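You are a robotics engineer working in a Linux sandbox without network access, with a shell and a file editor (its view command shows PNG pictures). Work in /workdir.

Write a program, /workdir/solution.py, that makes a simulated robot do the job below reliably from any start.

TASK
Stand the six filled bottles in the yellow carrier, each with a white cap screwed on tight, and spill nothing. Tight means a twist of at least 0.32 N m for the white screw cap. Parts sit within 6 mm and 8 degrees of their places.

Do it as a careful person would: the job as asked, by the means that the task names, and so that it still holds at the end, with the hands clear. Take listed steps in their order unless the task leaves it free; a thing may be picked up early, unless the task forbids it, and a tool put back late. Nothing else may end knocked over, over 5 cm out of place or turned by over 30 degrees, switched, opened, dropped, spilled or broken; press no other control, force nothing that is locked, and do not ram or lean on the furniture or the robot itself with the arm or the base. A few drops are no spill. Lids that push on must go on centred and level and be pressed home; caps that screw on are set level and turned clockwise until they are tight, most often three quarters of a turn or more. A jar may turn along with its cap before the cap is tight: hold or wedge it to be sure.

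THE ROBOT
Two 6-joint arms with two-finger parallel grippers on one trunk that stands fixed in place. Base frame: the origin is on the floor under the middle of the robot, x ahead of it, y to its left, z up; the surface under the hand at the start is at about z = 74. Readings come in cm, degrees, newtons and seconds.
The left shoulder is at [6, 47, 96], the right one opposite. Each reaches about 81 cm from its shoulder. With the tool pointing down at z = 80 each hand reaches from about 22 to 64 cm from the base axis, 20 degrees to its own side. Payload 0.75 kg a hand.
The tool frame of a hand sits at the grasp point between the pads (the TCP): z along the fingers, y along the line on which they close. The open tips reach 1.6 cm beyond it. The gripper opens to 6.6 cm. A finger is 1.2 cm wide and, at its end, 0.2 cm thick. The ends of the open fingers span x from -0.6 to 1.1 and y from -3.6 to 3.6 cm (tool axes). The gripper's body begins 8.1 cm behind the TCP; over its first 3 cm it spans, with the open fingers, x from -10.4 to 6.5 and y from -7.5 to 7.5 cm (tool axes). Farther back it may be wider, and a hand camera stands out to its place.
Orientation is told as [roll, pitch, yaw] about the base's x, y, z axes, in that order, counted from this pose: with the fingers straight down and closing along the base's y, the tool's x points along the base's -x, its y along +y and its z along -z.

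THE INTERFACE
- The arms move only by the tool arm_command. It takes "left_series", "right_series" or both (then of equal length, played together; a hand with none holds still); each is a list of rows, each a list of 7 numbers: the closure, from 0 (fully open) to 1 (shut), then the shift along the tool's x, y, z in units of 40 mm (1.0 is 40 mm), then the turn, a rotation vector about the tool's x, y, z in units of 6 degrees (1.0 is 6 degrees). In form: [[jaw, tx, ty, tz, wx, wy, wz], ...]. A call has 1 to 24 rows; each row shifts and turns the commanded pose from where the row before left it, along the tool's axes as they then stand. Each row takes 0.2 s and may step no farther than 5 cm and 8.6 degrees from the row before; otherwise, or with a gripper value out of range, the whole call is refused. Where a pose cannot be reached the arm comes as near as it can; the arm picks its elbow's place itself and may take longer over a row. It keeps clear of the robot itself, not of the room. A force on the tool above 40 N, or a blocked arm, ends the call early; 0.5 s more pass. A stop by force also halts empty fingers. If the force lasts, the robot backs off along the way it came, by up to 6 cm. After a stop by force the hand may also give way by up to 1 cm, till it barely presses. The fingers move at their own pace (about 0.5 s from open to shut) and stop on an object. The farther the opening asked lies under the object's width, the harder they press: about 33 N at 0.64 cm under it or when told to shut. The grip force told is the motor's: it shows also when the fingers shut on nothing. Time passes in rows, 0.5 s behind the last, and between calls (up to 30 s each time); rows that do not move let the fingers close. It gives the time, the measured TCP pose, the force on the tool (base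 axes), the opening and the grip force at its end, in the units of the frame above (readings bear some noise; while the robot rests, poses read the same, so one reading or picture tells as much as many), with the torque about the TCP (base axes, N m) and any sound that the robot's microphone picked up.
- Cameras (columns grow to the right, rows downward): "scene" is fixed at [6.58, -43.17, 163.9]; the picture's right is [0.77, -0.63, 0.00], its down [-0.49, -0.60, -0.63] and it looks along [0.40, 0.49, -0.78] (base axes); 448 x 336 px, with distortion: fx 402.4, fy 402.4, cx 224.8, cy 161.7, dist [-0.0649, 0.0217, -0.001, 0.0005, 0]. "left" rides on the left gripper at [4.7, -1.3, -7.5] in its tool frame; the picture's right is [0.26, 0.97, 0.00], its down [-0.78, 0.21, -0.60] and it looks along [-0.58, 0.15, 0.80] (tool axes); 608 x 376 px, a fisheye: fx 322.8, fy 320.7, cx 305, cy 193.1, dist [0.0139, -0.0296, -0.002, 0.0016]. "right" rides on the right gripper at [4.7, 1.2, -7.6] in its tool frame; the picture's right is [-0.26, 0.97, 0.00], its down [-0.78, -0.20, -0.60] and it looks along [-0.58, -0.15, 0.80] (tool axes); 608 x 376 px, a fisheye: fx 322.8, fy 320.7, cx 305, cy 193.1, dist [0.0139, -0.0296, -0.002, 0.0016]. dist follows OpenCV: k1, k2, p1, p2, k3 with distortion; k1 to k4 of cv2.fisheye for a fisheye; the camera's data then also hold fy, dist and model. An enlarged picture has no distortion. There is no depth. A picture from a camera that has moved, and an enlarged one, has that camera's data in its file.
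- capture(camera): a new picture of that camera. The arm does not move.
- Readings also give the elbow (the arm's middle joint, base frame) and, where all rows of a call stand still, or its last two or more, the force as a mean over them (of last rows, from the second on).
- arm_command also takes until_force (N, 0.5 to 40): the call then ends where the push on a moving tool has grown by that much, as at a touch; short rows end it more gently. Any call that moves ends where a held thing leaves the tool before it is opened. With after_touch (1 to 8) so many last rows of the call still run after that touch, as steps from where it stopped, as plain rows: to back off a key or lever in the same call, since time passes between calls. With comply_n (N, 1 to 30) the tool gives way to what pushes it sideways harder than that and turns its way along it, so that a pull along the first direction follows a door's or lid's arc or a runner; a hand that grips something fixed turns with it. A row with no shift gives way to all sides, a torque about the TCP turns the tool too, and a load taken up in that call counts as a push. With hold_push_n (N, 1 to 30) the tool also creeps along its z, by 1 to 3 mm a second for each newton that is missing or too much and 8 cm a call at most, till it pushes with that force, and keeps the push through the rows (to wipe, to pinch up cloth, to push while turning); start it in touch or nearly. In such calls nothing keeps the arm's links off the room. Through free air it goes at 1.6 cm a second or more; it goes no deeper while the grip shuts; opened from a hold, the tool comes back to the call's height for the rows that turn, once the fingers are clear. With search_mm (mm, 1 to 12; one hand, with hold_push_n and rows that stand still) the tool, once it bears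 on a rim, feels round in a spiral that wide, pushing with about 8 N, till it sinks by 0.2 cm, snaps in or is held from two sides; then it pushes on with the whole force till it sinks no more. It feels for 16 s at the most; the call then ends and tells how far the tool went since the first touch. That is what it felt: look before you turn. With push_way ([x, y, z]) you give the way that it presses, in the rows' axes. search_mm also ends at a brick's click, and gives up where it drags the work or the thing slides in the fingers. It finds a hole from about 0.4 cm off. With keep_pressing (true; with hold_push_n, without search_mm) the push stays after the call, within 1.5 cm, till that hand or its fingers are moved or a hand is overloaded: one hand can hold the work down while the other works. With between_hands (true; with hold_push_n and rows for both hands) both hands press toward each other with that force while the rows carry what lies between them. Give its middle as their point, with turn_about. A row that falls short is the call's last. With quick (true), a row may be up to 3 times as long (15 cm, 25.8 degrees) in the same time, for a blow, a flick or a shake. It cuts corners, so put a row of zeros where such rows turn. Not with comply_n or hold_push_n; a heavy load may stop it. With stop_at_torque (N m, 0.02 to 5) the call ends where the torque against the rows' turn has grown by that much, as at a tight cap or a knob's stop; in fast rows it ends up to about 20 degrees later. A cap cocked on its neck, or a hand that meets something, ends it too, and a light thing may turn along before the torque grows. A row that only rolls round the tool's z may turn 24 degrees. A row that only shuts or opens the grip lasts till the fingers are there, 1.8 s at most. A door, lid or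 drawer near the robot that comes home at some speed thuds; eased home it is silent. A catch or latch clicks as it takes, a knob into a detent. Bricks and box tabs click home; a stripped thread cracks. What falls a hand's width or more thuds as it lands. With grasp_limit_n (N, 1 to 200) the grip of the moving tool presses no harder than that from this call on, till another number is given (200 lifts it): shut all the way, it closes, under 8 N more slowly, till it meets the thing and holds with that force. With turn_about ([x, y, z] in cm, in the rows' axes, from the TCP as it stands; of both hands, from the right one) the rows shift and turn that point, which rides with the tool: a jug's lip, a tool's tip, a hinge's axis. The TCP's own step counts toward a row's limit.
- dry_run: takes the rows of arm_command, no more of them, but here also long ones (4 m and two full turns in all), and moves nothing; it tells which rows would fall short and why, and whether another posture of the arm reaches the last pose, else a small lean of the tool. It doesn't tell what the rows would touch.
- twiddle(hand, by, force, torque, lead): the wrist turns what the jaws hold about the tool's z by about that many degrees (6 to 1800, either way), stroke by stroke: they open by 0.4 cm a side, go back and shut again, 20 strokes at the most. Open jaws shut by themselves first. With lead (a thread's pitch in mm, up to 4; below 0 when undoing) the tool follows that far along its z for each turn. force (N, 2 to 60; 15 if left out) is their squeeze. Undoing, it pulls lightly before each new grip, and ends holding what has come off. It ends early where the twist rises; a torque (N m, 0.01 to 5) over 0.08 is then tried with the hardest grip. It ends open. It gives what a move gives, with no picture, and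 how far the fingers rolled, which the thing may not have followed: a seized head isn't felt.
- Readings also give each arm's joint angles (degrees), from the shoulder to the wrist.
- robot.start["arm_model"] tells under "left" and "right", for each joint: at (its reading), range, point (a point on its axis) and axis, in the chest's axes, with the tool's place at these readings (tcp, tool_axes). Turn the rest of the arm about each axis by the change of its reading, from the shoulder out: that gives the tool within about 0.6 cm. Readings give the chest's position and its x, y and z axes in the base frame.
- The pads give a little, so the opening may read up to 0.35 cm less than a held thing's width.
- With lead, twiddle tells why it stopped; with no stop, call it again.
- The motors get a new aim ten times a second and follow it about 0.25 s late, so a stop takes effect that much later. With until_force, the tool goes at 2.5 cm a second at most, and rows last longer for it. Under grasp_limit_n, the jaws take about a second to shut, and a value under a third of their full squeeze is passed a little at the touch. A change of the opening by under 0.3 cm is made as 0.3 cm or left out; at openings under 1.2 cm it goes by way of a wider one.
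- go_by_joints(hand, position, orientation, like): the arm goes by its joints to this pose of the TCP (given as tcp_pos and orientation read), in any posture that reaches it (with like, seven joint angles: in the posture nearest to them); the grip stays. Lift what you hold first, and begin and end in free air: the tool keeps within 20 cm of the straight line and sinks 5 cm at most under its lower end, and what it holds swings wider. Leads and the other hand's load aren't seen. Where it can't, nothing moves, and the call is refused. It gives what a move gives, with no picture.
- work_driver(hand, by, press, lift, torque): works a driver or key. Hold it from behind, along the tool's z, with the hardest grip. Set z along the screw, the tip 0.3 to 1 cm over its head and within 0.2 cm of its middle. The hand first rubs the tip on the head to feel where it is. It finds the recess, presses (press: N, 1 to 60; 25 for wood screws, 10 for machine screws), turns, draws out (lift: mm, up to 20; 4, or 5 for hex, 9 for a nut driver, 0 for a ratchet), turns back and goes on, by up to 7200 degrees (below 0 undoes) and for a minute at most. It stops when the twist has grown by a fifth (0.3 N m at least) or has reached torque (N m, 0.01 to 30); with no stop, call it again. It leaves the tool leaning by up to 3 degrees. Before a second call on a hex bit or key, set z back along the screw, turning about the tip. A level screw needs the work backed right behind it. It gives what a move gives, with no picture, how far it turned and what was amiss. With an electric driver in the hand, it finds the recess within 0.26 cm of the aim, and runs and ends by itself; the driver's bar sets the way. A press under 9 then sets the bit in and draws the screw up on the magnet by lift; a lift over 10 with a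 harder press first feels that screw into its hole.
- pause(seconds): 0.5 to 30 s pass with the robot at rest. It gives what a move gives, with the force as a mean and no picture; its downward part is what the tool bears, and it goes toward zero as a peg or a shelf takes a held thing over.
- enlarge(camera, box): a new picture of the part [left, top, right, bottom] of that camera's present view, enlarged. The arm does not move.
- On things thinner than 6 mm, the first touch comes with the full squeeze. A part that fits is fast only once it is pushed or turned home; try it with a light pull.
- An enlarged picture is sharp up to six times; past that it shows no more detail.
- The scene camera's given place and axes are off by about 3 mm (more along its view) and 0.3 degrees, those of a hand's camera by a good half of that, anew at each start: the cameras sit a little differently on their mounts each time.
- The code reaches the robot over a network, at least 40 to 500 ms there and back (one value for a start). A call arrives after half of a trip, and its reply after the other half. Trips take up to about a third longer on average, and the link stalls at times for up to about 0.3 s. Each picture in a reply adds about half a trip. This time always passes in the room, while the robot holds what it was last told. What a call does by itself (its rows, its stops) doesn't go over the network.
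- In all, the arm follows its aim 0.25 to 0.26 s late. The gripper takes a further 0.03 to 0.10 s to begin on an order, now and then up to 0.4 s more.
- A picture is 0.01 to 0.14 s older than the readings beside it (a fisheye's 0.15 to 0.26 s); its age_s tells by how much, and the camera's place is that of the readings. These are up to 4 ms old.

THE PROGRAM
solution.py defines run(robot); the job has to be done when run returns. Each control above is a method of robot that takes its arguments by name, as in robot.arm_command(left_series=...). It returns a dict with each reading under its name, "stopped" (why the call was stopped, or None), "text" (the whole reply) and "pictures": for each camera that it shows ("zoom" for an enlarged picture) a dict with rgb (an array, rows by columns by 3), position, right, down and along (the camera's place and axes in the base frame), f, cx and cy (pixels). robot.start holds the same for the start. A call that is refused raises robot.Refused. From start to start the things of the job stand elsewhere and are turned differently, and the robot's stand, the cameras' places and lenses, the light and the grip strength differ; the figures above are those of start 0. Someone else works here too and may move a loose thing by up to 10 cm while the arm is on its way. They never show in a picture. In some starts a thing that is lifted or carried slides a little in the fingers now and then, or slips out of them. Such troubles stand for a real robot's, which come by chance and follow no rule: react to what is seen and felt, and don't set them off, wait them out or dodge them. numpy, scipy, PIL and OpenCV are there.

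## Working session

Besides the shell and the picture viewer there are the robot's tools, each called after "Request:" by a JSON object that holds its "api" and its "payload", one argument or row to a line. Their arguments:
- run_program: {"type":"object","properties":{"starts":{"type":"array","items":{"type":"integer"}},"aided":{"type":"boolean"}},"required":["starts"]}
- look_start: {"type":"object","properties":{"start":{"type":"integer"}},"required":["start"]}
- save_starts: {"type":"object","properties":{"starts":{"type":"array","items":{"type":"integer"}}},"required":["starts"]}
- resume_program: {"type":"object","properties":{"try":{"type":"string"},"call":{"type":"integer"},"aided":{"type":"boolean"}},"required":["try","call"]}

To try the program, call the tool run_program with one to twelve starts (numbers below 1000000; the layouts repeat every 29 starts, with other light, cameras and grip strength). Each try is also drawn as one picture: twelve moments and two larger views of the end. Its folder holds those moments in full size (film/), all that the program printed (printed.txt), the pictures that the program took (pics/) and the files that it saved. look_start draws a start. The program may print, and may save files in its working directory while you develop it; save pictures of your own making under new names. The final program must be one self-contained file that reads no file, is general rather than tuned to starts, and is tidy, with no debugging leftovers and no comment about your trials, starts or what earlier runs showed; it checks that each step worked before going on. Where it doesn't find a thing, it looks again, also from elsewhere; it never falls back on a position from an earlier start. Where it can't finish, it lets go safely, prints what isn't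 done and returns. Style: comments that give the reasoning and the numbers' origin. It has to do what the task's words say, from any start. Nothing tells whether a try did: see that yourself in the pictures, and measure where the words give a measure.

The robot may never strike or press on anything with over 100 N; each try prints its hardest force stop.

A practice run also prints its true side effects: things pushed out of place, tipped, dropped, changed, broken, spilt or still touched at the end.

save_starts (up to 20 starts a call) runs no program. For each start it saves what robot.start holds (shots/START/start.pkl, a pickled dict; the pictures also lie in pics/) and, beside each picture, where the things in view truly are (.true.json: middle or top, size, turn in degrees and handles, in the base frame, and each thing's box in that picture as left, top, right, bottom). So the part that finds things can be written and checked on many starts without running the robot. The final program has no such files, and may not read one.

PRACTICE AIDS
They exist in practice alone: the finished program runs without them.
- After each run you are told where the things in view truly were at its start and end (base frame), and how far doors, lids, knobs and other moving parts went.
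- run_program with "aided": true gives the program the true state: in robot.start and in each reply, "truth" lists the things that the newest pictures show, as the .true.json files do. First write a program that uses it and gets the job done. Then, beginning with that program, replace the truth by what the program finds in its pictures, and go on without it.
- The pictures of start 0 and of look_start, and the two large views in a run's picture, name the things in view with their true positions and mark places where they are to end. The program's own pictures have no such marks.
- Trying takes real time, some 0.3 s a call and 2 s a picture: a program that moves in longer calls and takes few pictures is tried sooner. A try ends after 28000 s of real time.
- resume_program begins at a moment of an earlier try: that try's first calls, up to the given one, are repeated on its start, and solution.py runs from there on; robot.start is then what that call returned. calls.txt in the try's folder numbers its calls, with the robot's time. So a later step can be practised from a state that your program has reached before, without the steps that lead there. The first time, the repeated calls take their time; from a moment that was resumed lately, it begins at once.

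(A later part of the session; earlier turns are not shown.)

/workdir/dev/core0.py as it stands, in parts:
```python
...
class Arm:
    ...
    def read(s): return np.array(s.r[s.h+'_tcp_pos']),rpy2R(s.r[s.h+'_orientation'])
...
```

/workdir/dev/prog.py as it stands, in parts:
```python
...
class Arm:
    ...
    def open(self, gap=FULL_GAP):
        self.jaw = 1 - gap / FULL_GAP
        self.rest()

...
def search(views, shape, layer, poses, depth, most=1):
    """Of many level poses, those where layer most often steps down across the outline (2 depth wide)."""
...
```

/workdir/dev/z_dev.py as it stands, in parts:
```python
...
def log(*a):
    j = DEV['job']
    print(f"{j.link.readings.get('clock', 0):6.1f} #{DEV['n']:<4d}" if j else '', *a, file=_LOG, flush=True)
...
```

```bash
cd /workdir; sed -n '/>> cap_bottle/,$p' runs/024_start26/log.txt | cut -c1-260 | head -120
```

```text
 230.5 #96   >> cap_bottle
 230.5 #96   >> take_cap [31.5 -5.4 76.4]
 235.2 #97     glide.follow.send l 18  p [ 31.71  -6.42 104.67] z [ 0.14 -0.33 -0.94] q [64.2 37.  39.9 -0.4 81.9 14.9] F [-2.6  4.  -1.4] Tz -0.04 0.02 gap 5.02 0.0  2s
 236.4 #98     open.rest.send l 1  p [ 31.76  -6.56 104.72] z [ 0.14 -0.33 -0.93] q [64.2 37.2 39.5 -0.4 81.7 14.9] F [-1.8  5.  -1.9] Tz 0.01 0.01 gap 4.62 0.1  1s
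 237.6 #100  LOOK 23 cap_bottle.take_cap.approach left
 237.6 #100  CHECK [0.9  0.89 0.93 1.   0.67] [0.67 0.96 1.   1.   0.22]
 237.6 #100  GONE? [0.8]
 240.7 #101    glide.follow.send l 10  p [31.56 -4.95 82.92] z [ 0. -0. -1.] q [63.9 55.8 44.3 -1.1 79.3 15.1] F [ 0.3 -0.2  0.4] Tz 0.01 0.02 gap 4.62 0.2  2s
 241.9 #103  LOOK 24 cap_bottle.take_cap.approach left
 241.9 #103  CHECK [] []
 241.9 #103  FIT take_cap.sight_cap.fit_cap CAP [31.46 -5.4  76.35  0.    0.    0.  ] moved [-0.05  0.03  0.    0.    0.    0.  ] sup [0.86] ew cap [31.56 -5.41 75.7 ] top 76.3 tilt 0 yaw -16.0
 243.9 #104    line.follow.send l 4  p [31.85 -5.41 78.37] z [-0.    0.01 -1.  ] q [63.9 61.6 41.6 -1.3 76.7 15.3] F [-2.5  5.2 -0.2] Tz 0.01 0.02 gap 4.62 0.1  1s
 245.0 #105    line.follow.send l 2  p [31.51 -5.67 77.05] z [ 0.   -0.01 -1.  ] q [64.3 62.2 43.  -1.3 74.  15.2] F [ 0.3 -1.   1.2] Tz 0.04 0.0 gap 4.62 0.1  1s
 245.9 #106    line.follow.send l 1  p [31.53 -5.85 77.23] z [ 0.   -0.01 -1.  ] q [64.3 62.2 42.6 -0.9 74.1 14.8] F [-1.5  1.1  0.2] Tz 0.02 -0.01 gap 4.62 0.0  1s
 246.8 #107    line.follow.send l 1  p [31.78 -5.92 77.28] z [ 0.01 -0.02 -1.  ] q [64.2 62.2 42.6 -1.4 73.6 15.3] F [ 3.2 -4.8 -1.3] Tz -0.01 -0.06 gap 4.62 0.0  1s
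 247.8 #108    line.follow.send l 1  p [31.7  -5.94 77.28] z [ 0.01 -0.02 -1.  ] q [64.2 62.2 42.6 -1.1 73.6 15.2] F [ 3.4 -4.6 -1. ] Tz 0.0 0.0 gap 4.62 0.0  1s
 248.7 #109    line.follow.send l 1  p [31.64 -5.77 77.26] z [ 0.01 -0.02 -1.  ] q [64.2 61.7 43.5 -1.3 73.3 15.2] F [ 3.1 -6.  -1.7] Tz 0.01 -0.01 gap 4.62 0.0  1s
 249.7 #110    line.follow.send l 1  p [31.54 -5.53 77.18] z [ 0.   -0.01 -1.  ] q [64.2 61.5 44.1 -1.2 73.5 15.5] F [0.4 0.2 1. ] Tz -0.01 0.02 gap 4.62 0.1  1s
 250.7 #111    line.follow.send l 1  p [31.61 -5.63 77.25] z [ 0.01 -0.01 -1.  ] q [64.2 61.6 43.8 -1.2 73.5 15.4] F [-2.6  5.1  0.4] Tz -0.04 -0.03 gap 4.62 0.1  1s
 252.5 #112    shut.rest.send l 2 {'grasp_limit_n': 200} p [31.66 -5.68 77.25] z [ 0.01 -0.01 -1.  ] q [64.1 61.8 43.4 -1.2 73.7 15.2] F [-2.2  5.1  1.3] Tz -0.01 0.03 gap 3.01 33.0  3s
 253.6 #113    line.follow.send l 2  p [31.37 -5.28 77.29] z [-0.    0.01 -1.  ] q [64.3 61.6 43.7 -1.3 74.8 15. ] F [ 2.  -3.8 -1.4] Tz -0.01 0.0 gap 3.01 32.8  2s
 255.7 #114    line.follow.send l 7  p [31.39 -5.31 83.93] z [ 0. -0. -1.] q [64.2 56.2 41.4 -1.2 81.8 15.1] F [ 0.8 -0.5 -1.4] Tz 0.0 -0.05 gap 3.01 33.1  3s
 261.2 #115    glide.follow.send l 24  p [ 45.52  27.46 107.45] z [ 0.11 -0.07 -0.99] q [ 25.8  10.7  74.1  -0.1  87.2 106.6] F [ 3.  -1.5  0.6] Tz 0.0 0.0 gap 3.01 32.6  6s
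 263.8 #116    glide.follow.send l 9  p [ 41.62  41.63 106.55] z [ 0.   -0.03 -1.  ] q [  7.6  -0.3  89.7   0.5  89.8 149.7] F [ 3.2 -1.6  0.9] Tz -0.06 0.0 gap 3.01 33.1  3s
 263.8 #116  >> hold [42.8 14.2 98.4]
 267.8 #117    glide.follow.send r 16  p [ 26.7    0.58 109.77] z [ 0.23  0.18 -0.96] q [69.  23.8 50.8 -5.1 89.4 15. ] F [-1.9 -3.8 -2.1] Tz 0.03 -0.05 gap 6.6 0.2  4s
 269.0 #119  LOOK 25 locate.look_over.look_from right
 269.0 #119  CHECK [0.94 0.92 1.   0.92] [0.67 1.   0.63 1.  ]
 269.0 #119  GONE? [0.82]
 269.0 #119  FIT cap_bottle.hold.locate BOTTLE [43.07 13.86 98.4   0.    0.    0.  ] moved [ 0.26 -0.31  0.    0.    0.    0.  ] sup [0.62] bottle [43.07 13.92 86.7 ] top 98.4 tilt 0 yaw -87.0
 273.9 #120    glide.follow.send r 19  p [ 36.93  10.15 110.18] z [0.9  0.44 0.03] q [  74.2   32.4   74.  -103.    50.6  128. ] F [-0.5  0.5  0.5] Tz -0.07 0.02 gap 6.6 0.0  5s
 274.9 #121    open.rest.send r 1  p [ 36.92  10.17 110.14] z [0.9  0.44 0.03] q [  74.2   32.4   74.  -103.1   50.6  128. ] F [-1.2 -0.5  0.4] Tz -0.06 0.0 gap 6.6 0.1  1s
 276.1 #123  LOOK 26 cap_bottle.hold.approach right
 276.1 #123  CHECK [] []
 279.2 #124    glide.follow.send r 10  p [37.23 10.97 90.37] z [ 0.9   0.41 -0.17] q [  74.2   49.6   74.8 -102.8   51.2  127.3] F [0.4 0.  1.4] Tz -0.05 -0.01 gap 6.6 0.1  3s
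 280.5 #126  LOOK 27 cap_bottle.hold.approach right
 280.5 #126  CHECK [0.98 1.   0.93] [0.59 0.59 0.56]
 280.5 #126  FIT _step2.cap_bottle.hold BOTTLE [43.13 13.84 98.45  0.    0.    0.  ] moved [ 0.06 -0.02  0.05  0.    0.    0.  ] sup [0.4] bottle [43.07 13.92 86.7 ] top 98.4 tilt 0 yaw -87.0
 283.0 #127    line.follow.send r 7  p [42.84 13.56 88.44] z [ 0.89  0.41 -0.18] q [ 69.3  60.   57.2 -99.9  45.1 119.3] F [-1.4 -4.4  0.7] Tz -0.04 -0.03 gap 6.6 0.1  3s
 283.9 #128    line.follow.send r 1  p [42.6  13.54 88.3 ] z [ 0.89  0.42 -0.18] q [  69.4   59.5   58.3 -100.6   44.6  120.1] F [ 1.7  5.3 -2.4] Tz -0.07 0.02 gap 6.6 0.0  1s
 284.9 #129    line.follow.send r 1  p [42.5  13.55 88.84] z [ 0.89  0.41 -0.17] q [  69.6   59.2   58.1 -100.    45.3  119.4] F [ 0.3  0.6 -0.7] Tz 0.07 -0.02 gap 6.6 0.0  1s
 287.0 #130    shut.rest.send r 2 {'grasp_limit_n': 19} p [42.46 13.57 89.01] z [ 0.89  0.41 -0.17] q [ 69.7  59.   58.1 -99.7  45.3 119.2] F [ 2.3  3.7 -0.3] Tz -0.06 0.01 gap 4.82 17.2  4s
 287.0 #131  TRUTH held bottle [42.97 14.02 86.7 ] top 98.4 tilt 0 yaw -86.0 | ew cap [34.37 14.07 75.7 ] top 76.3 tilt 0 yaw 101.0
 287.0 #131  >> set_cap
 289.9 #132    glide.follow.send l 9  p [ 42.64  15.36 104.1 ] z [ 0.  0. -1.] q [ 40.9  26.   57.2  -1.3  96.5 148.9] F [-2.8  2.5 -1.3] Tz 0.01 0.02 gap 3.01 33.6  6s
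 290.8 #133    line.follow.send l 1  p [ 42.75  15.76 104.16] z [-0.  0. -1.] q [ 40.4  25.6  57.8  -1.2  96.3 148.9] F [ 3.3 -3.   2. ] Tz 0.0 0.0 gap 3.01 32.6  2s
 292.1 #135  LOOK 28 cap_bottle.fasten.set_cap left
 292.1 #135  FIT cap_bottle.fasten.set_cap BORE [42.89 13.87 98.4   0.    0.    0.  ] moved [-0.25  0.03  0.    0.    0.    0.  ] sup [0.65] bottle [42.97 14.02 86.7 ] top 98.5 tilt 1 yaw -87.0
 292.1 #135  FIT cap_bottle.fasten.set_cap WHOLE_CAP [ 42.86  15.5  103.69   0.     0.     0.  ] moved [ 0.13 -0.28 -0.02  0.    0.    0.  ] sup [0.44] ew cap [ 42.88  15.72 102.6 ] top 103.3 tilt 1 yaw 141.0
 293.8 #136    line.follow.send l 3  p [ 42.64  14.41 102.13] z [-0. -0. -1.] q [ 41.7  27.   59.4  -1.1  93.1 150.2] F [1.  0.3 1.6] Tz 0.02 0.03 gap 3.01 33.3  2s
 295.1 #137    line.follow.send l 3  p [ 42.68  14.04 100.76] z [-0.  0. -1.] q [ 42.   27.7  60.9  -1.2  91.1 150.2] F [0.4 0.7 3.3] Tz -0.02 -0.02 gap 3.01 33.5  2s
 296.0 #138    line.follow.send l 1  p [ 42.86  14.13 100.75] z [ 0.  0. -1.] q [ 41.8  27.7  60.9  -1.3  90.9 149.9] F [ 0.7 -0.3  0.6] Tz 0.04 -0.01 gap 3.01 32.6  2s
 297.0 #139    line.follow.send l 1  p [ 42.81  14.22 100.77] z [-0.  0. -1.] q [ 41.8  27.7  60.9  -1.3  91.2 150.4] F [ 1.4 -0.5 -0.7] Tz -0.05 0.03 gap 3.01 33.0  2s
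 298.4 #140    line.follow.send l 3  p [ 42.77  14.14 100.7 ] z [ 0.01 -0.01 -1.  ] q [ 41.8  26.9  62.4  -1.1  89.5 150.1] F [ 3.4 -2.3  5.6] Tz 0.03 -0.01 gap 3.01 32.4  3s
 300.7 #141    set_cap.rest.send l 8 {'hold_push_n': 5} p [ 42.75  14.14 100.7 ] z [ 0.01 -0.01 -1.  ] q [ 41.8  26.8  62.4  -1.1  89.5 150.1] F [ 3.6 -1.1  5.1] Tz 0.0 0.01 gap 3.01 33.6  6s
 302.0 #142    line.follow.send l 3  p [ 42.44  14.13 102.28] z [-0.01  0.01 -1.  ] q [ 42.2  27.8  57.7  -1.3  94.7 150.1] F [-3.   3.2 -0.6] Tz 0.01 0.0 gap 3.01 32.1  3s
 303.6 #143    glide.follow.send l 4  p [ 42.35  15.93 104.58] z [-0.  0. -1.] q [ 40.6  24.8  58.2  -1.2  96.9 149. ] F [-0.8  0.2  1.7] Tz 0.03 0.03 gap 3.01 32.6  2s
 304.9 #145  LOOK 29 cap_bottle.fasten.set_cap left
 304.9 #145  FIT cap_bottle.fasten.set_cap BORE [42.82 13.9  98.4   0.    0.    0.  ] moved [-0.07  0.03  0.    0.    0.    0.  ] sup [0.57] bottle [42.87 14.02 86.8 ] top 98.5 tilt 1 yaw -86.0
 304.9 #145  FIT cap_bottle.fasten.set_cap WHOLE_CAP [ 42.43  15.65 104.05   0.     0.     0.  ] moved [ 0.09 -0.28 -0.01  0.    0.    0.  ] sup [0.37] ew cap [ 42.48  15.83 102.9 ] top 103.6 tilt 1 yaw 141.0
 306.9 #146    line.follow.send l 4  p [ 42.79  14.08 101.71] z [-0.01  0.   -1.  ] q [ 41.8  28.1  58.4  -1.1  93.4 150. ] F [-0.6  0.6  0.9] Tz 0.01 0.01 gap 3.01 33.0  2s
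 308.0 #147    line.follow.send l 2  p [ 42.81  14.07 100.75] z [-0.  0. -1.] q [ 41.9  28.   60.4  -1.2  91.4 150.1] F [ 3.7 -3.3  1.1] Tz 0.0 0.01 gap 3.01 32.9  1s
 308.9 #148    line.follow.send l 1  p [ 42.76  14.23 100.72] z [ 0.  0. -1.] q [ 41.9  27.3  61.6  -1.4  90.6 150.1] F [ 3.9 -2.7  1. ] Tz 0.0 -0.01 gap 3.01 33.1  1s
 310.2 #149    line.follow.send l 3  p [ 42.66  14.15 100.2 ] z [ 0.  0. -1.] q [ 42.   27.3  62.6  -1.3  89.6 150.5] F [ 1.  -0.6  1.3] Tz 0.01 0.01 gap 3.01 33.0  2s
 312.5 #150    set_cap.rest.send l 8 {'hold_push_n': 5} p [42.73 14.1  99.97] z [ 0.01 -0.   -1.  ] q [ 42.   27.3  63.   -1.3  89.  150.5] F [0.4 0.6 3.7] Tz 0.0 0.02 gap 3.01 33.1  5s
 314.1 #151    line.follow.send l 4  p [ 42.61  14.26 102.9 ] z [-0.01  0.   -1.  ] q [ 41.8  27.7  56.7  -1.1  95.5 149.7] F [-2.   2.3 -2. ] Tz -0.02 -0.01 gap 3.01 33.0  3s
 315.6 #152    glide.follow.send l 4  p [ 42.36  15.59 104.63] z [ 0. -0. -1.] q [ 40.9  25.   57.9  -1.1  96.5 149.6] F [ 3.7 -3.7  0.5] Tz 0.0 0.01 gap 3.01 32.7  2s
 316.5 #153    line.follow.send l 1  p [ 42.1   15.79 104.41] z [-0.01  0.   -1.  ] q [ 40.9  24.5  59.   -1.1  96.3 149.1] F [ 3.2 -2.4  0.6] Tz -0.02 -0.01 gap 3.01 32.9  1s
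 317.8 #155  LOOK 30 cap_bottle.fasten.set_cap left
 317.8 #155  FIT cap_bottle.fasten.set_cap BORE [42.71 14.26 98.4   0.    0.    0.  ] moved [-0.11  0.36  0.    0.    0.    0.  ] sup [0.57] bottle [42.77 14.12 87.2 ] top 98.9 tilt 0 yaw -86.0
 317.8 #155  FIT cap_bottle.fasten.set_cap WHOLE_CAP [ 42.19  15.58 103.95   0.     0.     0.  ] moved [ 0.12 -0.26 -0.01  0.    0.    0.  ] sup [0.35] ew cap [ 42.28  15.83 102.8 ] top 103.5 tilt 0 yaw 141.0
 319.7 #156    line.follow.send l 4  p [ 42.58  14.65 102.02] z [ 0.  0. -1.] q [ 41.6  26.4  60.5  -1.4  92.5 150. ] F [ 0.3 -0.8  0.8] Tz -0.02 0.01 gap 3.01 32.7  2s
 321.0 #157    line.follow.send l 3  p [ 42.65  14.48 100.98] z [ 0.01 -0.01 -1.  ] q [ 41.7  26.4  62.5  -1.2  90.1 149.7] F [ 0.7 -0.5  3.4] Tz 0.01 -0.04 gap 3.01 33.0  2s
 323.1 #158    line.follow.send l 4  p [ 42.7   14.34 100.7 ] z [ 0.01 -0.01 -1.  ] q [ 41.7  26.5  63.   -1.1  89.3 149.9] F [ 2.1 -2.3 13.5] Tz 0.01 0.05 gap 3.01 33.1  5s
 340.1 #159    set_cap.rest.send l 8 {'hold_push_n': 5, 'search_mm': 3} p [ 42.88  14.24 100.69] z [-0.   -0.01 -1.  ] q [ 41.6  27.5  61.4  -0.9  90.5 149. ] F [-0.4  1.9  8.6] Tz -0.01 0.03 gap 3.01 32.9 ['the left tool went since the first touch: [0.2, -0.0
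 341.4 #160    line.follow.send l 3  p [ 42.47  14.48 102.61] z [-0.01  0.01 -1.  ] q [ 41.9  27.4  57.8  -1.5  95.1 151. ] F [ 0.3  0.5 -1.2] Tz -0.01 0.0 gap 3.01 32.1  3s
 342.9 #161    glide.follow.send l 4  p [ 42.13  16.18 104.51] z [ 0. -0. -1.] q [ 40.5  23.7  60.2  -1.2  95.7 148.8] F [ 3.2 -3.1  1.1] Tz -0.01 0.03 gap 3.01 33.2  2s
 344.1 #163  LOOK 31 cap_bottle.fasten.set_cap left
 344.1 #163  FIT cap_bottle.fasten.set_cap BORE [42.84 13.95 98.4   0.    0.    0.  ] moved [ 0.13 -0.3   0.    0.    0.    0.  ] sup [0.67] bottle [42.77 14.02 86.8 ] top 98.6 tilt 1 yaw -85.0
 344.1 #163  FIT cap_bottle.fasten.set_cap WHOLE_CAP [ 42.22  15.91 104.03   0.     0.     0.  ] moved [ 0.11 -0.29 -0.02  0.    0.    0.  ] sup [0.4] ew cap [ 42.29  16.13 102.9 ] top 103.6 tilt 1 yaw 141.0
 346.1 #164    line.follow.send l 4  p [ 42.49  14.18 101.89] z [-0.  0. -1.] q [ 42.   27.4  59.2  -1.2  93.3 150.5] F [-2.7  1.9 -1.1] Tz 0.04 0.01 gap 3.01 32.7  2s
 347.4 #165    line.follow.send l 3  p [ 42.76  14.15 100.82] z [ 0. -0. -1.] q [ 41.9  27.5  61.1  -1.2  90.9 150.2] F [ 1.2 -0.6  1. ] Tz 0.01 0.0 gap 3.01 33.1  2s
 348.4 #166    line.follow.send l 1  p [ 42.73  14.18 100.8 ] z [ 0. -0. -1.] q [ 41.9  27.4  61.2  -1.2  90.9 149.6] F [ 2.6 -2.7  0.4] Tz 0.0 0.0 gap 3.01 32.6  2s
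 349.7 #167    line.follow.send l 3  p [ 42.83  14.3  100.16] z [-0. -0. -1.] q [ 41.7  27.4  62.4  -1.1  89.7 150. ] F [ 2.8 -3.5  1.8] Tz 0.0 0.0 gap 3.01 33.0  2s
 367.2 #168    set_cap.rest.send l 8 {'hold_push_n': 5, 'search_mm': 4} p [43.2  13.99 99.99] z [ 0.01 -0.04 -1.  ] q [ 41.1  27.3  63.    0.2  87.7 148. ] F [-4.1 -3.3  7.2] Tz -0.04 0.11 gap 3.01 33.2 ['the left tool went since the first touch: [0.41, -0.26,
 368.7 #169    line.follow.send l 4  p [ 43.14  14.48 100.96] z [-0.03  0.03 -1.  ] q [ 41.3  29.9  56.9  -1.4  95.2 149.9] F [ -5.    0.2 -10.9] Tz -0.01 0.09 gap 3.01 33.0  4s
 368.7 #170  TRUTH set False bottle [43.07 14.12 87.7 ] top 99.5 tilt 2 yaw -83.0 | ew cap [43.28 14.42 99.3 ] top 100.0 tilt 2 yaw 140.0
 370.8 #171    glide.follow.send l 18  p [ 42.97  15.46 100.12] z [-0.06  0.05 -1.  ] q [ 40.5  29.8  58.7  -1.2  95.7 134.7] F [ 1.7 -1.5 -2.6] Tz -0.01 -0.03 gap 3.01 32.8 ['stopped in row 5 (left hand): the arm was blocked; the commanded pose is now the mea
 370.8 #171  TROUBLE cap_bottle the left arm was stopped: stopped in row 5 (left hand): the arm was blocked; the commanded pose is now the measured one
 370.8 #171  TROUBLE step the left arm was stopped: stopped in row 5 (left hand): the arm was blocked; the commanded pose is now the measured one
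 370.8 #171  >> survey
 372.5 #172    glide.follow.send r 24  p [41.6  14.02 89.35] z [ 0.89  0.43 -0.17] q [  70.3   58.3   59.1 -100.9   45.   118.2] F [ 1.4  2.1 -0.5] Tz -0.01 0.0 gap 5.17 19.2 ['stopped in row 5 (right hand): the arm was blocked; the commanded pose is now the m
 372.5 #172  TROUBLE survey the right arm was stopped: stopped in row 5 (right hand): the arm was blocked; the commanded pose is now the measured one
 372.5 #172  >> survey
 374.1 #173    glide.follow.send r 24  p [41.54 13.94 89.33] z [ 0.88  0.44 -0.16] q [  70.3   58.    60.1 -102.7   45.   119.9] F [ 2.4  2.1 -0.7] Tz -0.09 0.04 gap 5.17 19.0 ['stopped in row 5 (right hand): the arm was blocked; the commanded pose is now the 
 374.1 #173  TROUBLE survey the right arm was stopped: stopped in row 5 (right hand): the arm was blocked; the commanded pose is now the measured one
 374.1 #173  >> survey
 375.8 #174    glide.follow.send r 24  p [41.47 13.96 89.31] z [ 0.88  0.44 -0.16] q [  70.3   57.9   60.1 -102.2   44.9  119.9] F [-0.1 -0.7  0.3] Tz 0.0 0.02 gap 5.08 19.1 ['stopped in row 5 (right hand): the arm was blocked; the commanded pose is now the me
 375.8 #174  TROUBLE survey the right arm was stopped: stopped in row 5 (right hand): the arm was blocked; the commanded pose is now the measured one
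 375.8 #174  >> survey
 377.4 #175    glide.follow.send r 24  p [41.44 13.95 89.31] z [ 0.88  0.44 -0.17] q [  70.4   57.8   60.2 -101.8   44.8  119.8] F [0.3 1.5 0.6] Tz 0.0 0.04 gap 5.02 17.7 ['stopped in row 5 (right hand): the arm was blocked; the commanded pose is now the measu
 377.4 #175  TROUBLE survey the right arm was stopped: stopped in row 5 (right hand): the arm was blocked; the commanded pose is now the measured one
 377.4 #175  >> survey
 379.0 #176    glide.follow.send r 24  p [41.38 13.9  89.32] z [ 0.88  0.44 -0.17] q [  70.4   57.6   60.6 -102.3   44.8  120.3] F [-0.1  0.4  1. ] Tz 0.01 0.0 gap 4.99 17.3 ['stopped in row 5 (right hand): the arm was blocked; the commanded pose is now the me
 379.0 #176  TROUBLE survey the right arm was stopped: stopped in row 5 (right hand): the arm was blocked; the commanded pose is now the measured one
 379.0 #176  >> survey
 380.6 #177    glide.follow.send r 24  p [41.36 13.87 89.31] z [ 0.88  0.44 -0.17] q [  70.4   57.6   60.7 -102.1   44.8  120.2] F [0.  0.7 1.7] Tz -0.03 0.0 gap 4.97 17.0 ['stopped in row 5 (right hand): the arm was blocked; the commanded pose is now the meas
 380.6 #177  TROUBLE survey the right arm was stopped: stopped in row 5 (right hand): the arm was blocked; the commanded pose is now the measured one
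 380.6 #177  >> survey
 382.2 #178    glide.follow.send r 24  p [41.35 13.83 89.3 ] z [ 0.88  0.45 -0.16] q [  70.3   57.4   61.2 -103.1   44.8  121.1] F [-0.2 -0.5  1.1] Tz 0.0 0.01 gap 4.88 17.0 ['stopped in row 5 (right hand): the arm was blocked; the commanded pose is now the me
 382.2 #178  TROUBLE survey the right arm was stopped: stopped in row 5 (right hand): the arm was blocked; the commanded pose is now the measured one
 382.2 #178  >> survey
 383.8 #179    glide.follow.send r 24  p [41.28 13.73 89.3 ] z [ 0.88  0.45 -0.17] q [  70.3   57.1   61.9 -103.4   44.7  121.5] F [ 0.4  2.3 -0.6] Tz -0.05 0.02 gap 4.73 17.1 ['stopped in row 5 (right hand): the arm was blocked; the commanded pose is now the 
 383.8 #179  TROUBLE survey the right arm was stopped: stopped in row 5 (right hand): the arm was blocked; the commanded pose is now the measured one
 383.8 #179  >> survey
 385.4 #180    glide.follow.send r 24  p [41.27 13.71 89.28] z [ 0.88  0.46 -0.16] q [  70.2   57.    62.4 -104.6   44.6  122.6] F [-0.3  1.9 -0.2] Tz -0.03 0.02 gap 4.62 16.3 ['stopped in row 5 (right hand): the arm was blocked; the commanded pose is now the 
 385.4 #180  TROUBLE survey the right arm was stopped: stopped in row 5 (right hand): the arm was blocked; the commanded pose is now the measured one
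```

View /workdir/runs/024_start26/film.png

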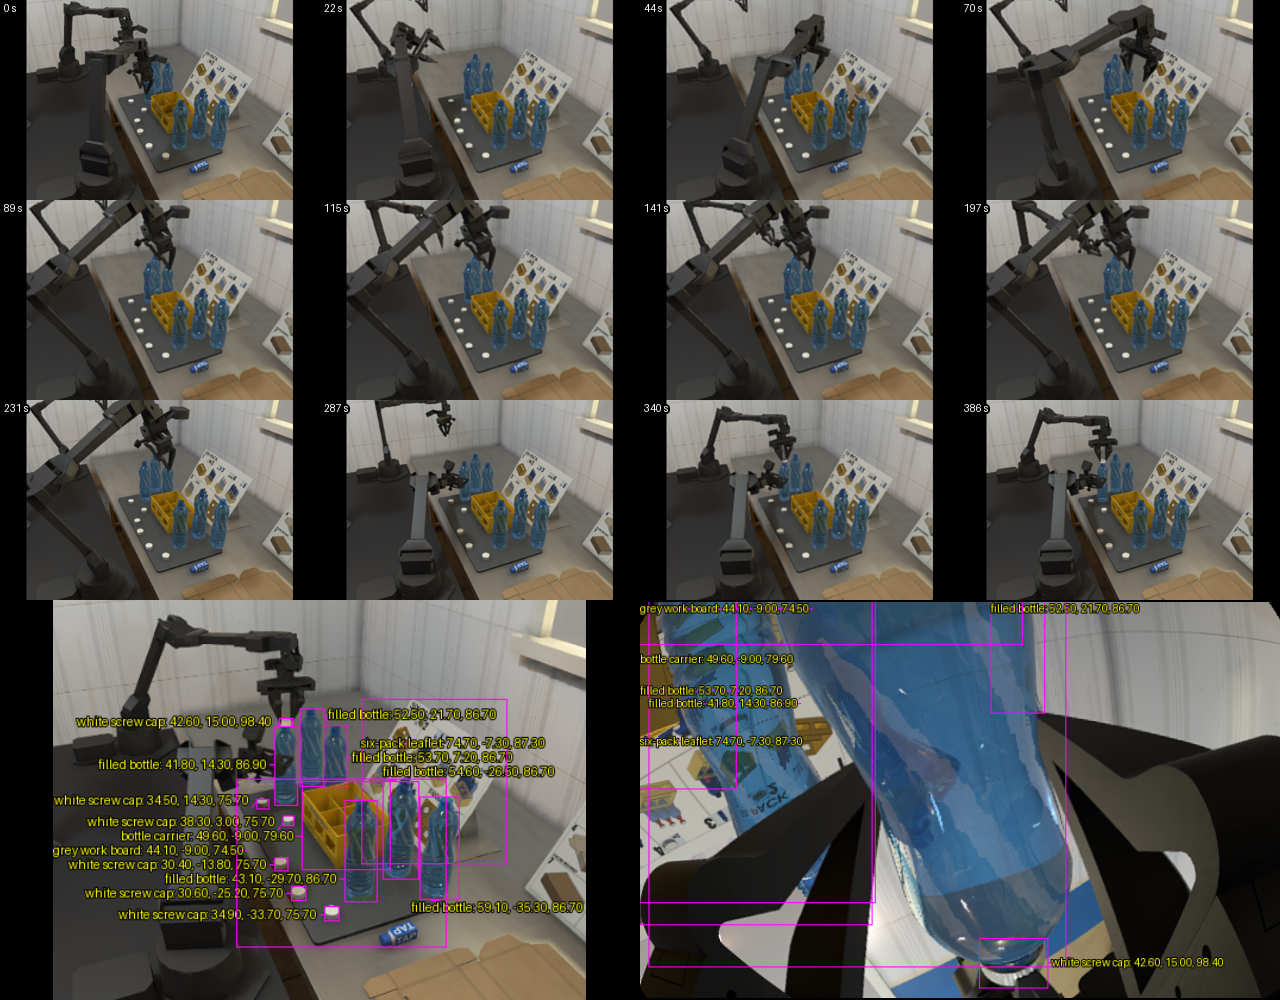

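```bash
cd /workdir; cat > dev/t21.py <<'E'
import sys,re,glob,numpy as np
np.set_printoptions(precision=2,suppress=True,linewidth=200)
num=lambda s:np.array([float(x) for x in s.split()])
rows=[]
for f in sorted(glob.glob('runs/01[5-9]_start*/log.txt')+glob.glob('runs/02[04]_start*/log.txt')):
    s=f.split('/')[1]; L=open(f).read().split('\n'); state=None; presses=[]
    for l in L:
        p=re.search(r' p \[(.*?)\]',l); p=p and num(p[1])
        if '>> take_cap' in l: state='take'; top=num(re.search(r'\[(.*?)\]',l)[1])[2]; top=76.35 if top>76.2 else 75.35
        if state=='take' and 'shut.rest' in l: depth=p[2]-top; state=None
        if '>> set_cap' in l: presses=[]
        if 'WHOLE_CAP' in l and 'set_cap' in l:
            m=re.search(r'WHOLE_CAP \[(.*?)\] moved \[(.*?)\]',l); t=re.search(r'top ([\d.]+)',l); 
            capz=num(m[1])[2]; dz=num(m[2])[2]; err=t and capz-float(t[1])
        if 'set_cap.rest' in l: presses.append((p[2],err,dz))
        if 'TRUTH set' in l:
            for i,(z,err,dz) in enumerate(presses):
                rows.append((s,i,len(presses),'True' in l,98.4+1.35+.48-dz-z,98.4+1.35+depth-z,depth,err))
last=[r for r in rows if r[1]==r[2]-1 and r[3]]
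print(len(last))
for k in (4,5,6): print(k,np.percentile([r[k] for r in last],[0,1,5,25,50,75,95,99,100]),np.std([r[k] for r in last]))
print(np.corrcoef([r[4] for r in last],[r[6] for r in last])[0,1])
for r in rows:
    if r not in last or r[2]>1: print(r[0],r[1],r[2],r[3],np.array(r[4:],float))
import collections
d=collections.defaultdict(list)
for r in last: d[r[0]].append(round(r[4],2))
for k,v in d.items():
    if min(v)<.55 or max(v)>1.05: print(k,v)
E
python dev/t21.py
```

```text
Traceback (most recent call last):
  File "/workdir/dev/t21.py", line 15, in <module>
    if 'set_cap.rest' in l: presses.append((p[2],err,dz))
                                                 ^^^
NameError: name 'err' is not defined
```

```bash
cd /workdir; ls runs | cut -d_ -f1 | uniq -c; for r in 015 016 017 018 019; do f=$(ls -d runs/${r}_* | head -1); grep -m2 -E "WHOLE_CAP|set_cap.rest" $f/log.txt | cut -c1-160; done
```

```text
      1 003
      1 004
      3 005
      1 006
      1 007
      3 008
      1 009
      1 010
     10 011
      4 012
      4 013
      4 014
      6 015
      6 016
      1 017
      6 018
     12 019
     12 020
      4 021
      2 022
      2 023
     11 024
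 224.5 #112    set_cap.rest.send r 8 {'hold_push_n': 5} p [ 38.27 -16.11  99.4 ] z [ 0.  0. -1.] q [  43.2   17.7   79.     0.    84.9 -148.6] F [-0.6 -0.4  2.6
 429.0 #241    set_cap.rest.send l 8 {'hold_push_n': 5} p [43.22 18.73 99.57] z [ 0.  0. -1.] q [ 39.1  22.1  72.4  -3.5  83.9 147.8] F [-0.8  0.4  4.5] Tz 0.03
 223.6 #108    set_cap.rest.send r 8 {'hold_push_n': 5} p [ 38.11 -16.14  99.59] z [ 0.    0.01 -1.  ] q [  43.3   17.3   79.3    0.1   85.  -148.6] F [-0.7 -1.
 374.9 #200    set_cap.rest.send l 8 {'hold_push_n': 5} p [45.29 18.18 99.59] z [ 0.01 -0.   -1.  ] q [ 38.1  26.3  65.8  -3.3  86.1 148.2] F [-0.7 -0.6  4.5] T
 304.0 #139    set_cap.rest.send l 8 {'hold_push_n': 5} p [46.07 16.69 99.42] z [ 0.01 -0.01 -1.  ] q [ 37.3  29.6  60.2   0.2  88.  147.8] F [ 2.5 -1.9  5.7] T
 516.8 #259    set_cap.rest.send r 8 {'hold_push_n': 5} p [ 37.08  -7.81 100.22] z [ 0.02  0.03 -1.  ] q [  50.8   28.1   60.9    1.5   89.4 -147.6] F [2.8 2.2 
```

```bash
cd /workdir; grep -A14 -m1 ">> set_cap" runs/019_start2/log.txt | cut -c1-220; sed -i "s/if 'WHOLE_CAP' in l and 'set_cap' in l:/if 'FIT' in l and re.search(r'set_cap \\\\w*CAP ',l):/; s/r'WHOLE_CAP /r'CAP /; s/presses=\[\]$/presses=[]; err=dz=0/" dev/t21.py; python dev/t21.py
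```

```text
183
4 [0.43 0.57 0.63 0.69 0.73 0.77 0.83 0.9  0.97] 0.06610874669030935
5 [0.58 0.6  0.64 0.7  0.72 0.75 0.8  0.84 0.88] 0.04989786217510915
6 [0.25 0.32 0.36 0.41 0.45 0.51 0.62 0.71 0.76] 0.08139695988232773
-0.5849621546884963
016_start0 0 1 False [ 0.74  0.71  0.36 -0.07]
016_start0 0 1 False [0.65 0.68 0.5  0.03]
016_start0 0 1 False [ 0.76  0.75  0.51 -0.01]
016_start1 0 1 False [0.71 0.69 0.47 0.  ]
016_start10 0 1 False [0.72 0.74 0.52 0.07]
016_start4 0 1 False [ 0.8   0.76  0.51 -0.1 ]
016_start6 0 1 False [ 0.82  0.73  0.37 -0.13]
016_start7 0 1 False [ 0.78  0.75  0.47 -0.03]
018_start0 0 1 False [ 0.7   0.7   0.54 -0.02]
018_start0 0 1 False [0.66 0.7  0.54 0.11]
018_start0 0 1 False [ 0.8   0.72  0.34 -0.06]
018_start0 0 1 False [0.67 0.7  0.56 0.01]
018_start0 0 1 False [0.67 0.68 0.57 0.  ]
018_start0 0 1 False [0.69 0.72 0.57 0.06]
018_start1 0 2 False [-0.03 -0.09  0.42  0.01]
018_start1 1 2 False [0.68 0.62 0.42 0.01]
018_start1 0 1 False [0.69 0.64 0.41 0.06]
018_start1 0 1 False [0.74 0.72 0.47 0.02]
018_start1 0 1 False [0.72 0.66 0.44 0.03]
018_start1 0 1 False [ 0.69  0.63  0.4  -0.04]
018_start1 0 1 False [0.68 0.66 0.43 0.07]
018_start10 0 1 False [0.7  0.73 0.5  0.02]
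018_start10 0 1 False [ 0.78  0.76  0.54 -0.03]
018_start10 0 1 False [ 0.81  0.74  0.42 -0.08]
018_start10 0 1 False [ 0.77  0.74  0.42 -0.09]
018_start4 0 1 False [ 0.83  0.75  0.39 -0.1 ]
018_start4 0 1 False [0.67 0.72 0.43 0.02]
018_start4 0 1 False [0.65 0.69 0.42 0.1 ]
018_start4 0 1 False [0.62 0.76 0.54 0.07]
018_start4 0 1 False [ 0.74  0.73  0.55 -0.01]
018_start4 0 1 False [ 0.69  0.73  0.43 -0.01]
018_start6 0 1 False [0.75 0.76 0.49 0.02]
018_start6 0 1 False [ 0.69  0.69  0.42 -0.01]
018_start6 0 1 False [0.7  0.77 0.6  0.03]
018_start6 0 1 False [0.61 0.74 0.7  0.09]
018_start6 0 1 False [ 0.73  0.71  0.47 -0.08]
018_start6 0 1 False [0.63 0.62 0.52 0.1 ]
018_start7 0 1 False [ 0.84  0.79  0.46 -0.09]
018_start7 0 1 False [ 0.85  0.78  0.44 -0.12]
018_start7 0 1 False [ 0.78  0.75  0.43 -0.06]
018_start7 0 1 False [ 0.82  0.78  0.42 -0.08]
018_start7 0 1 False [ 0.75  0.71  0.49 -0.06]
019_start10 0 2 True [ 0.02 -0.03  0.44 -0.14]
019_start10 1 2 True [ 0.81  0.76  0.44 -0.14]
019_start12 0 2 True [-0.14 -0.1   0.51  0.09]
019_start12 1 2 True [0.61 0.65 0.51 0.09]
019_start21 0 2 True [ 0.    0.    0.47 -0.06]
019_start21 1 2 True [ 0.77  0.77  0.47 -0.06]
019_start4 0 2 True [-0.04  0.03  0.48 -0.01]
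019_start4 1 2 True [ 0.68  0.75  0.48 -0.01]
020_start13 0 2 True [-0.01 -0.04  0.48 -0.05]
020_start13 1 2 True [0.67 0.67 0.48 0.03]
020_start27 0 2 True [-0.09  0.02  0.49  0.03]
020_start27 1 2 True [0.64 0.76 0.49 0.09]
020_start28 0 2 True [-0.02 -0.08  0.51 -0.04]
020_start28 1 2 True [ 0.79  0.69  0.51 -0.02]
020_start31 0 2 True [ 0.12 -0.03  0.33 -0.18]
020_start31 1 2 True [ 0.81  0.7   0.33 -0.11]
020_start32 0 2 True [-0.06 -0.02  0.47 -0.02]
020_start32 1 2 True [ 0.72  0.75  0.47 -0.01]
020_start32 0 2 True [-0.02  0.04  0.57 -0.02]
020_start32 1 2 True [ 0.73  0.77  0.57 -0.07]
020_start34 0 2 True [ 0.04  0.11  0.55 -0.05]
020_start34 1 2 True [ 0.76  0.84  0.55 -0.1 ]
020_start37 0 2 True [ 0.09  0.08  0.46 -0.17]
020_start37 1 2 True [ 0.83  0.81  0.46 -0.14]
020_start44 0 2 True [-0.04 -0.02  0.59  0.02]
020_start44 1 2 True [0.68 0.7  0.59 0.04]
024_start26 0 4 False [-0.45 -0.05  0.9   0.39]
024_start26 1 4 False [0.27 0.68 0.9  0.45]
024_start26 2 4 False [-0.45 -0.04  0.9   0.45]
024_start26 3 4 False [0.26 0.66 0.9  0.43]
024_start50 0 2 True [ 0.    0.    0.45 -0.06]
024_start50 1 2 True [ 0.77  0.74  0.45 -0.04]
024_start50 0 2 True [-0.06 -0.03  0.53  0.04]
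024_start50 1 2 True [0.68 0.69 0.53 0.02]
024_start50 0 3 True [-0.01  0.04  0.43 -0.08]
024_start50 1 3 True [-0.02  0.01  0.43 -0.03]
024_start50 2 3 True [0.79 0.83 0.43 0.01]
019_start9 [np.float64(0.97), np.float64(0.94), np.float64(0.67), np.float64(0.72), np.float64(0.71), np.float64(0.43)]grep: runs/019_start2/log.txt: No such file or directory
```

```bash
cd /workdir; for s in 29 23 19 50; do echo == $s; grep -B1 -A0 -E "TROUBLE step|held thing left" runs/024_start$s/log.txt | grep -E "held thing left|TROUBLE step" | grep -v "TROUBLE [a-r,t-z]" | cut -c1-170; grep -E "STOCK|>> turn_over|>> put_cap" runs/024_start$s/log.txt | cut -c1-420; done; python dev/stats.py 024; grep CAL runs/024_start26/log.txt
```

```text
== 29
 357.7 #175    glide.follow.send l 24  p [ 37.36   4.77 101.63] z [ 0.2  -0.26 -0.94] q [55.4 20.7 72.7 -3.6 66.1 58.1] F [ 1.3 -2.2  0.3] Tz 0.03 0.0 gap 0.0 22.8 ['hear
 357.7 #175  TROUBLE step the left arm was stopped: stopped in row 5 (left hand): the held thing left the tool; the commanded pose is now the measured one
 747.7 #377    glide.follow.send r 22  p [ 31.63  -0.18 105.7 ] z [ 0.18  0.32 -0.93] q [60.7 20.8 65.  -0.2 74.7 -4.4] F [ 0.9 -0.2 -0.1] Tz 0.0 0.0 gap 0.0 25.7 ['heard
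 747.7 #377  TROUBLE step the right arm was stopped: stopped in row 8 (right hand): the held thing left the tool; the commanded pose is now the measured one
 938.2 #465    glide.follow.send r 24  p [ 30.33  -0.05 104.73] z [ 0.21  0.62 -0.76] q [ 59.1   8.8  91.   11.9  42.5 -30.2] F [ 0.1  1.1 -1.3] Tz -0.04 -0.02 gap 0.0 26
 938.2 #465  TROUBLE step the right arm was stopped: stopped in row 6 (right hand): the held thing left the tool; the commanded pose is now the measured one
 156.3 #72   STOCK True [49.88  1.27 75.    0.    0.    0.58] bottles [[38.2, -16.0, 98.4], [50.8, -15.3, 98.4], [45.4, 18.1, 98.4], [54.7, 18.8, 98.4], [56.7, -25.2, 98.4], [53.9, 38.9, 97.4]] capped 0 filled [] caps [[36.7, 5.5, 76.4], [37.5, 13.6, 76.4], [31.5, 5.9, 76.4], [29.7, 1.2, 76.4], [32.8, -4.2, 76.4], [38.6, -23.5, 76.4]]
 392.4 #198  STOCK False [49.92  1.31 75.    0.    0.    0.57] bottles [[45.4, 18.1, 98.4], [50.8, -15.3, 98.4], [53.9, 38.9, 97.4], [54.7, 18.8, 98.4], [56.7, -25.2, 98.4]] capped 0 filled [4] caps [[37.5, 13.6, 76.4], [38.6, -23.5, 76.4], [39.0, 3.0, 76.4], [31.5, 5.9, 76.4]]
 519.3 #250  STOCK True [49.91  1.28 75.    0.    0.    0.57] bottles [[50.8, -15.3, 98.4], [45.4, 18.1, 98.4], [56.7, -25.2, 98.4], [54.7, 18.8, 98.4], [53.9, 38.9, 97.4]] capped 0 filled [4] caps [[39.0, 3.1, 76.4], [37.5, 13.6, 76.4], [31.5, 5.9, 76.4], [29.8, 1.2, 76.4], [38.6, -23.5, 76.4]]
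 782.3 #400  STOCK False [49.93  1.31 75.    0.    0.    0.52] bottles [[56.8, -25.2, 98.4], [53.9, 38.9, 97.4], [45.9, -15.6, 98.4], [54.7, 18.8, 98.4]] capped 0 filled [4, 5] caps [[37.5, 13.7, 76.4], [38.6, -23.5, 76.4], [39.0, 3.1, 76.4]]
 907.7 #452  STOCK True [49.92  1.28 75.    0.    0.    0.55] bottles [[54.7, 18.8, 98.4], [56.8, -25.1, 98.4], [53.9, 38.9, 97.4], [45.9, -15.6, 98.4]] capped 0 filled [4, 5] caps [[39.0, 3.1, 76.4], [37.5, 13.7, 76.4], [38.6, -23.5, 76.4], [30.1, 1.7, 76.4]]
 907.7 #452  >> turn_over [30.1  1.7 76.4]
 972.7 #488  STOCK True [49.91  1.29 75.    0.    0.    0.53] bottles [[56.7, -25.2, 98.4], [53.9, 38.9, 97.4], [45.8, -15.6, 98.4], [54.6, 18.8, 98.4]] capped 0 filled [4, 5] caps [[37.5, 13.6, 76.4], [38.6, -23.5, 76.4], [39.0, 3.0, 76.4], [31.8, 1.8, 76.4]]
 972.7 #488  >> turn_over [31.8  1.8 76.4]
1023.7 #516  >> put_cap [30.7 -4.  76.4]
1461.6 #771  >> put_cap [30.6 10.1 76.4]
1707.9 #914  >> put_cap [30.7 -1.9 76.4]
1991.8 #1076 STOCK True [49.95  1.29 75.    0.    0.    0.49] bottles [] capped 0 filled [0, 1, 2, 3, 4, 5] caps []
== 23
 191.1 #79   TROUBLE step the cap is not where it should be
1049.2 #575    glide.follow.send r 7  p [ 31.07  -2.8  105.6 ] z [ 0.27  0.82 -0.51] q [ 54.7   0.  110.3  50.9  21.9 -72.3] F [ 0.2 -0.2  0.9] Tz -0.02 0.04 gap 0.0 19.5
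1049.2 #575  TROUBLE step the right arm was stopped: stopped in row 7 (right hand): the held thing left the tool; the commanded pose is now the measured one
 156.6 #72   STOCK True [50.47 -8.28 75.    0.    0.    0.59] bottles [[53.1, 9.7, 98.4], [35.3, 16.6, 98.4], [58.0, 29.5, 97.4], [49.1, -35.1, 98.4], [55.6, -25.7, 98.4], [46.8, -24.9, 98.4]] capped 0 filled [] caps [[39.0, -0.3, 76.4], [38.0, -11.9, 76.4], [32.1, -5.9, 76.4], [32.9, 0.8, 76.4], [45.0, 9.8, 76.4], [32.8, -31.7, 76.4]]
 230.3 #105  STOCK True [50.44 -8.27 75.    0.    0.    0.64] bottles [[53.0, 9.7, 98.4], [35.2, 16.6, 98.4], [58.0, 29.5, 97.4], [46.7, -24.9, 98.4], [49.1, -35.1, 98.4], [55.6, -25.7, 98.4]] capped 0 filled [] caps [[32.8, -31.7, 76.4], [37.9, -11.9, 76.4], [38.9, -0.2, 76.4], [44.9, 9.8, 76.4], [32.1, -5.9, 76.4], [36.0, 8.3, 76.4]]
 603.3 #311  >> put_cap [33.3 -7.4 76.4]
1041.6 #573  >> put_cap [31.1  0.6 76.4]
1088.1 #601  STOCK True [50.48 -8.29 75.    0.    0.    0.54] bottles [[55.6, -25.7, 98.4], [58.0, 29.5, 97.4]] capped 0 filled [2, 3, 4, 5] caps [[44.9, 9.8, 76.4], [33.0, -9.6, 76.4]]
1088.1 #601  >> turn_over [33.  -9.6 76.4]
1140.5 #631  >> put_cap [33.2  8.7 76.4]
1188.6 #657  >> put_cap [31.1  0.6 76.4]
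1433.3 #798  >> put_cap [41.5 20.9 76.4]
1696.0 #952  STOCK True [50.48 -8.27 75.    0.    0.    0.61] bottles [] capped 0 filled [0, 1, 2, 3, 4, 5] caps []
== 19
1419.7 #733  TROUBLE step no way to go on is found
 168.3 #75   STOCK False [49.49  0.47 75.    0.    0.   -0.05] bottles [[43.7, 24.6, 98.4], [56.0, -18.3, 98.4], [54.5, 18.0, 98.4], [42.4, -19.2, 98.4], [58.4, 38.1, 97.4], [51.4, -26.6, 98.4]] capped 0 filled [] caps [[35.8, -1.0, 76.4], [36.9, 14.1, 76.4], [32.0, 25.1, 76.4], [34.9, -20.7, 76.4], [47.4, 17.8, 76.4]]
 224.8 #97   STOCK False [49.48  0.51 75.    0.    0.   -0.23] bottles [[43.7, 24.6, 98.4], [56.0, -18.3, 98.4], [42.4, -19.2, 98.4], [58.4, 38.1, 97.4], [54.5, 18.0, 98.4], [51.4, -26.6, 98.4]] capped 0 filled [] caps [[37.0, 14.1, 76.4], [32.0, 25.1, 76.4], [34.9, -20.7, 76.4], [35.9, -1.0, 76.4], [47.4, 17.8, 76.4]]
 357.4 #149  STOCK False [49.5   0.46 75.    0.    0.   -0.04] bottles [[54.5, 18.0, 98.4], [43.7, 24.6, 98.4], [56.0, -18.3, 98.4], [42.4, -19.2, 98.4], [51.4, -26.6, 98.4], [58.4, 38.1, 97.4]] capped 0 filled [] caps [[35.9, -1.1, 76.4], [37.0, 14.1, 76.4], [34.9, -20.8, 76.4], [47.4, 17.8, 76.4], [32.0, 25.1, 76.4]]
 994.0 #500  >> put_cap [30.2  1.5 76.4]
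1454.3 #755  STOCK False [49.54  0.53 75.    0.    0.   -0.16] bottles [[58.4, 38.0, 97.4]] capped 0 filled [1, 2, 3, 4, 5] caps []
1584.0 #807  STOCK True [49.55  0.47 75.    0.    0.   -0.12] bottles [[58.4, 38.1, 97.4]] capped 0 filled [1, 2, 3, 4, 5] caps [[58.9, -26.0, 76.4]]
1836.7 #946  STOCK True [49.53  0.51 75.    0.    0.   -0.18] bottles [] capped 0 filled [0, 1, 2, 3, 4, 5] caps []
== 50
1471.5 #772  TROUBLE step no way to go on is found
 168.7 #75   STOCK False [50.28 -3.87 75.    0.    0.    0.12] bottles [[57.2, 15.7, 98.4], [55.3, -21.4, 98.4], [51.9, 26.3, 98.4], [39.8, 20.6, 98.4], [45.3, -23.9, 98.4], [52.3, -30.9, 98.4]] capped 0 filled [] caps [[31.5, -1.0, 76.4], [33.5, -11.4, 76.4], [37.5, -18.5, 76.4], [31.7, -26.5, 76.4], [31.3, 22.3, 76.4]]
 231.1 #100  STOCK False [50.29 -3.89 75.    0.    0.    0.13] bottles [[57.2, 15.6, 98.4], [51.9, 26.3, 98.4], [45.2, -23.9, 98.4], [39.8, 20.6, 98.4], [55.3, -21.4, 98.4], [52.3, -30.9, 98.4]] capped 0 filled [] caps [[37.5, -18.5, 76.4], [31.7, -26.5, 76.4], [31.2, 22.3, 76.4], [33.5, -11.4, 76.4], [31.5, -1.0, 76.4]]
 364.3 #152  STOCK False [50.27 -3.87 75.    0.    0.    0.14] bottles [[57.2, 15.7, 98.4], [55.3, -21.4, 98.4], [51.9, 26.3, 98.4], [39.8, 20.6, 98.4], [45.2, -23.9, 98.4], [52.3, -30.9, 98.4]] capped 0 filled [] caps [[31.5, -1.0, 76.4], [37.5, -18.5, 76.4], [33.5, -11.4, 76.4], [31.7, -26.5, 76.4], [31.3, 22.3, 76.4]]
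1510.5 #797  STOCK True [50.35 -3.92 75.    0.    0.    0.09] bottles [[57.2, 15.6, 98.4]] capped 0 filled [1, 2, 3, 4, 5] caps [[61.3, -30.3, 76.0]]
1543.5 #811  >> put_cap [31.  19.2 76.4]
1826.1 #966  STOCK True [50.36 -3.91 75.    0.    0.    0.19] bottles [] capped 0 filled [0, 1, 2, 3, 4, 5] caps []
search 3 26#159 [0.2, -0.09, 0.02]; 26#168 [0.41, -0.26, -0.11]; 50#720 [-0.01, -0.42, -0.79]
twist 60 [0.42 0.44 0.46 0.52 0.58]
lower 115 [-0.42 -0.18  0.08  0.36  0.63]
tilt 13 10#181:3; 10#209:3; 10#300:6; 10#305:3; 19#633:3; 21#293:5; 21#639:5; 23#454:3; 23#541:5; 23#546:5; 23#771:3; 29#798:3; 54#181:4
far 30 10#186 q35,51 dz-3.2; 10#310 q25,62 dz-3.5; 10#584 q28,60 dz-3.1; 10#640 q34,61 dz-1.1; 10#730 q29,55 dz-3.2; 10#879 q36,48 dz-3.5; 19#232 q29,61 dz-3.0; 21#299 q39,47 dz-4.3; 21#533 q25,65 dz-2.9; 23#185 q34,52 dz-3.6; 24#150 q31,58 dz-3.1; 29#153 q32,57 dz-3.1; 29#748 q24,63 dz-2.9; 29#1046 q31,55 dz-3.4; 30#186 q33,52 dz-3.6; 30#314 q32,52 dz-3.7; 30#347 q30,72 dz-1.3; 30#444 q30,54 dz-3.5; 33#91 q34,64 dz-0.7; 33#185 q28,59 dz-3.2; 33#435 q27,74 dz-1.0; 33#528 q35,49 dz-4.0; 33#565 q37,61 dz-1.4; 50#253 q24,65 dz-2.5; 50#380 q40,41 dz-4.0; 54#187 q31,56 dz-3.6; 54#302 q31,58 dz-3.1; 54#519 q31,54 dz-3.4; 54#544 q29,72 dz-1.3; 54#775 q35,49 dz-3.8
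force 17 10#865:18; 10#868:19; 10#869:18; 10#872:18; 19#396:21; 19#397:21; 19#398:24; 19#399:26; 19#400:25; 19#401:27; 19#402:29; 19#493:22; 19#494:18; 19#495:19; 19#496:24; 19#497:33; 19#498:23
 168.1 #75   CAL right [0.663, 0.411, 0.086, -3.434, 0.864, -0.485, -0.059, 0.112, 0.247, -0.163, 0.164, 0.047, 0.0, -0.125, -0.023]
 168.1 #75   CAL left [-0.129, 0.044, -0.028, 1.211, 0.404, -0.156, 0.06, -0.114, 0.196, -0.091, -0.089, 0.137, -0.041, -0.151, 0.012]
```

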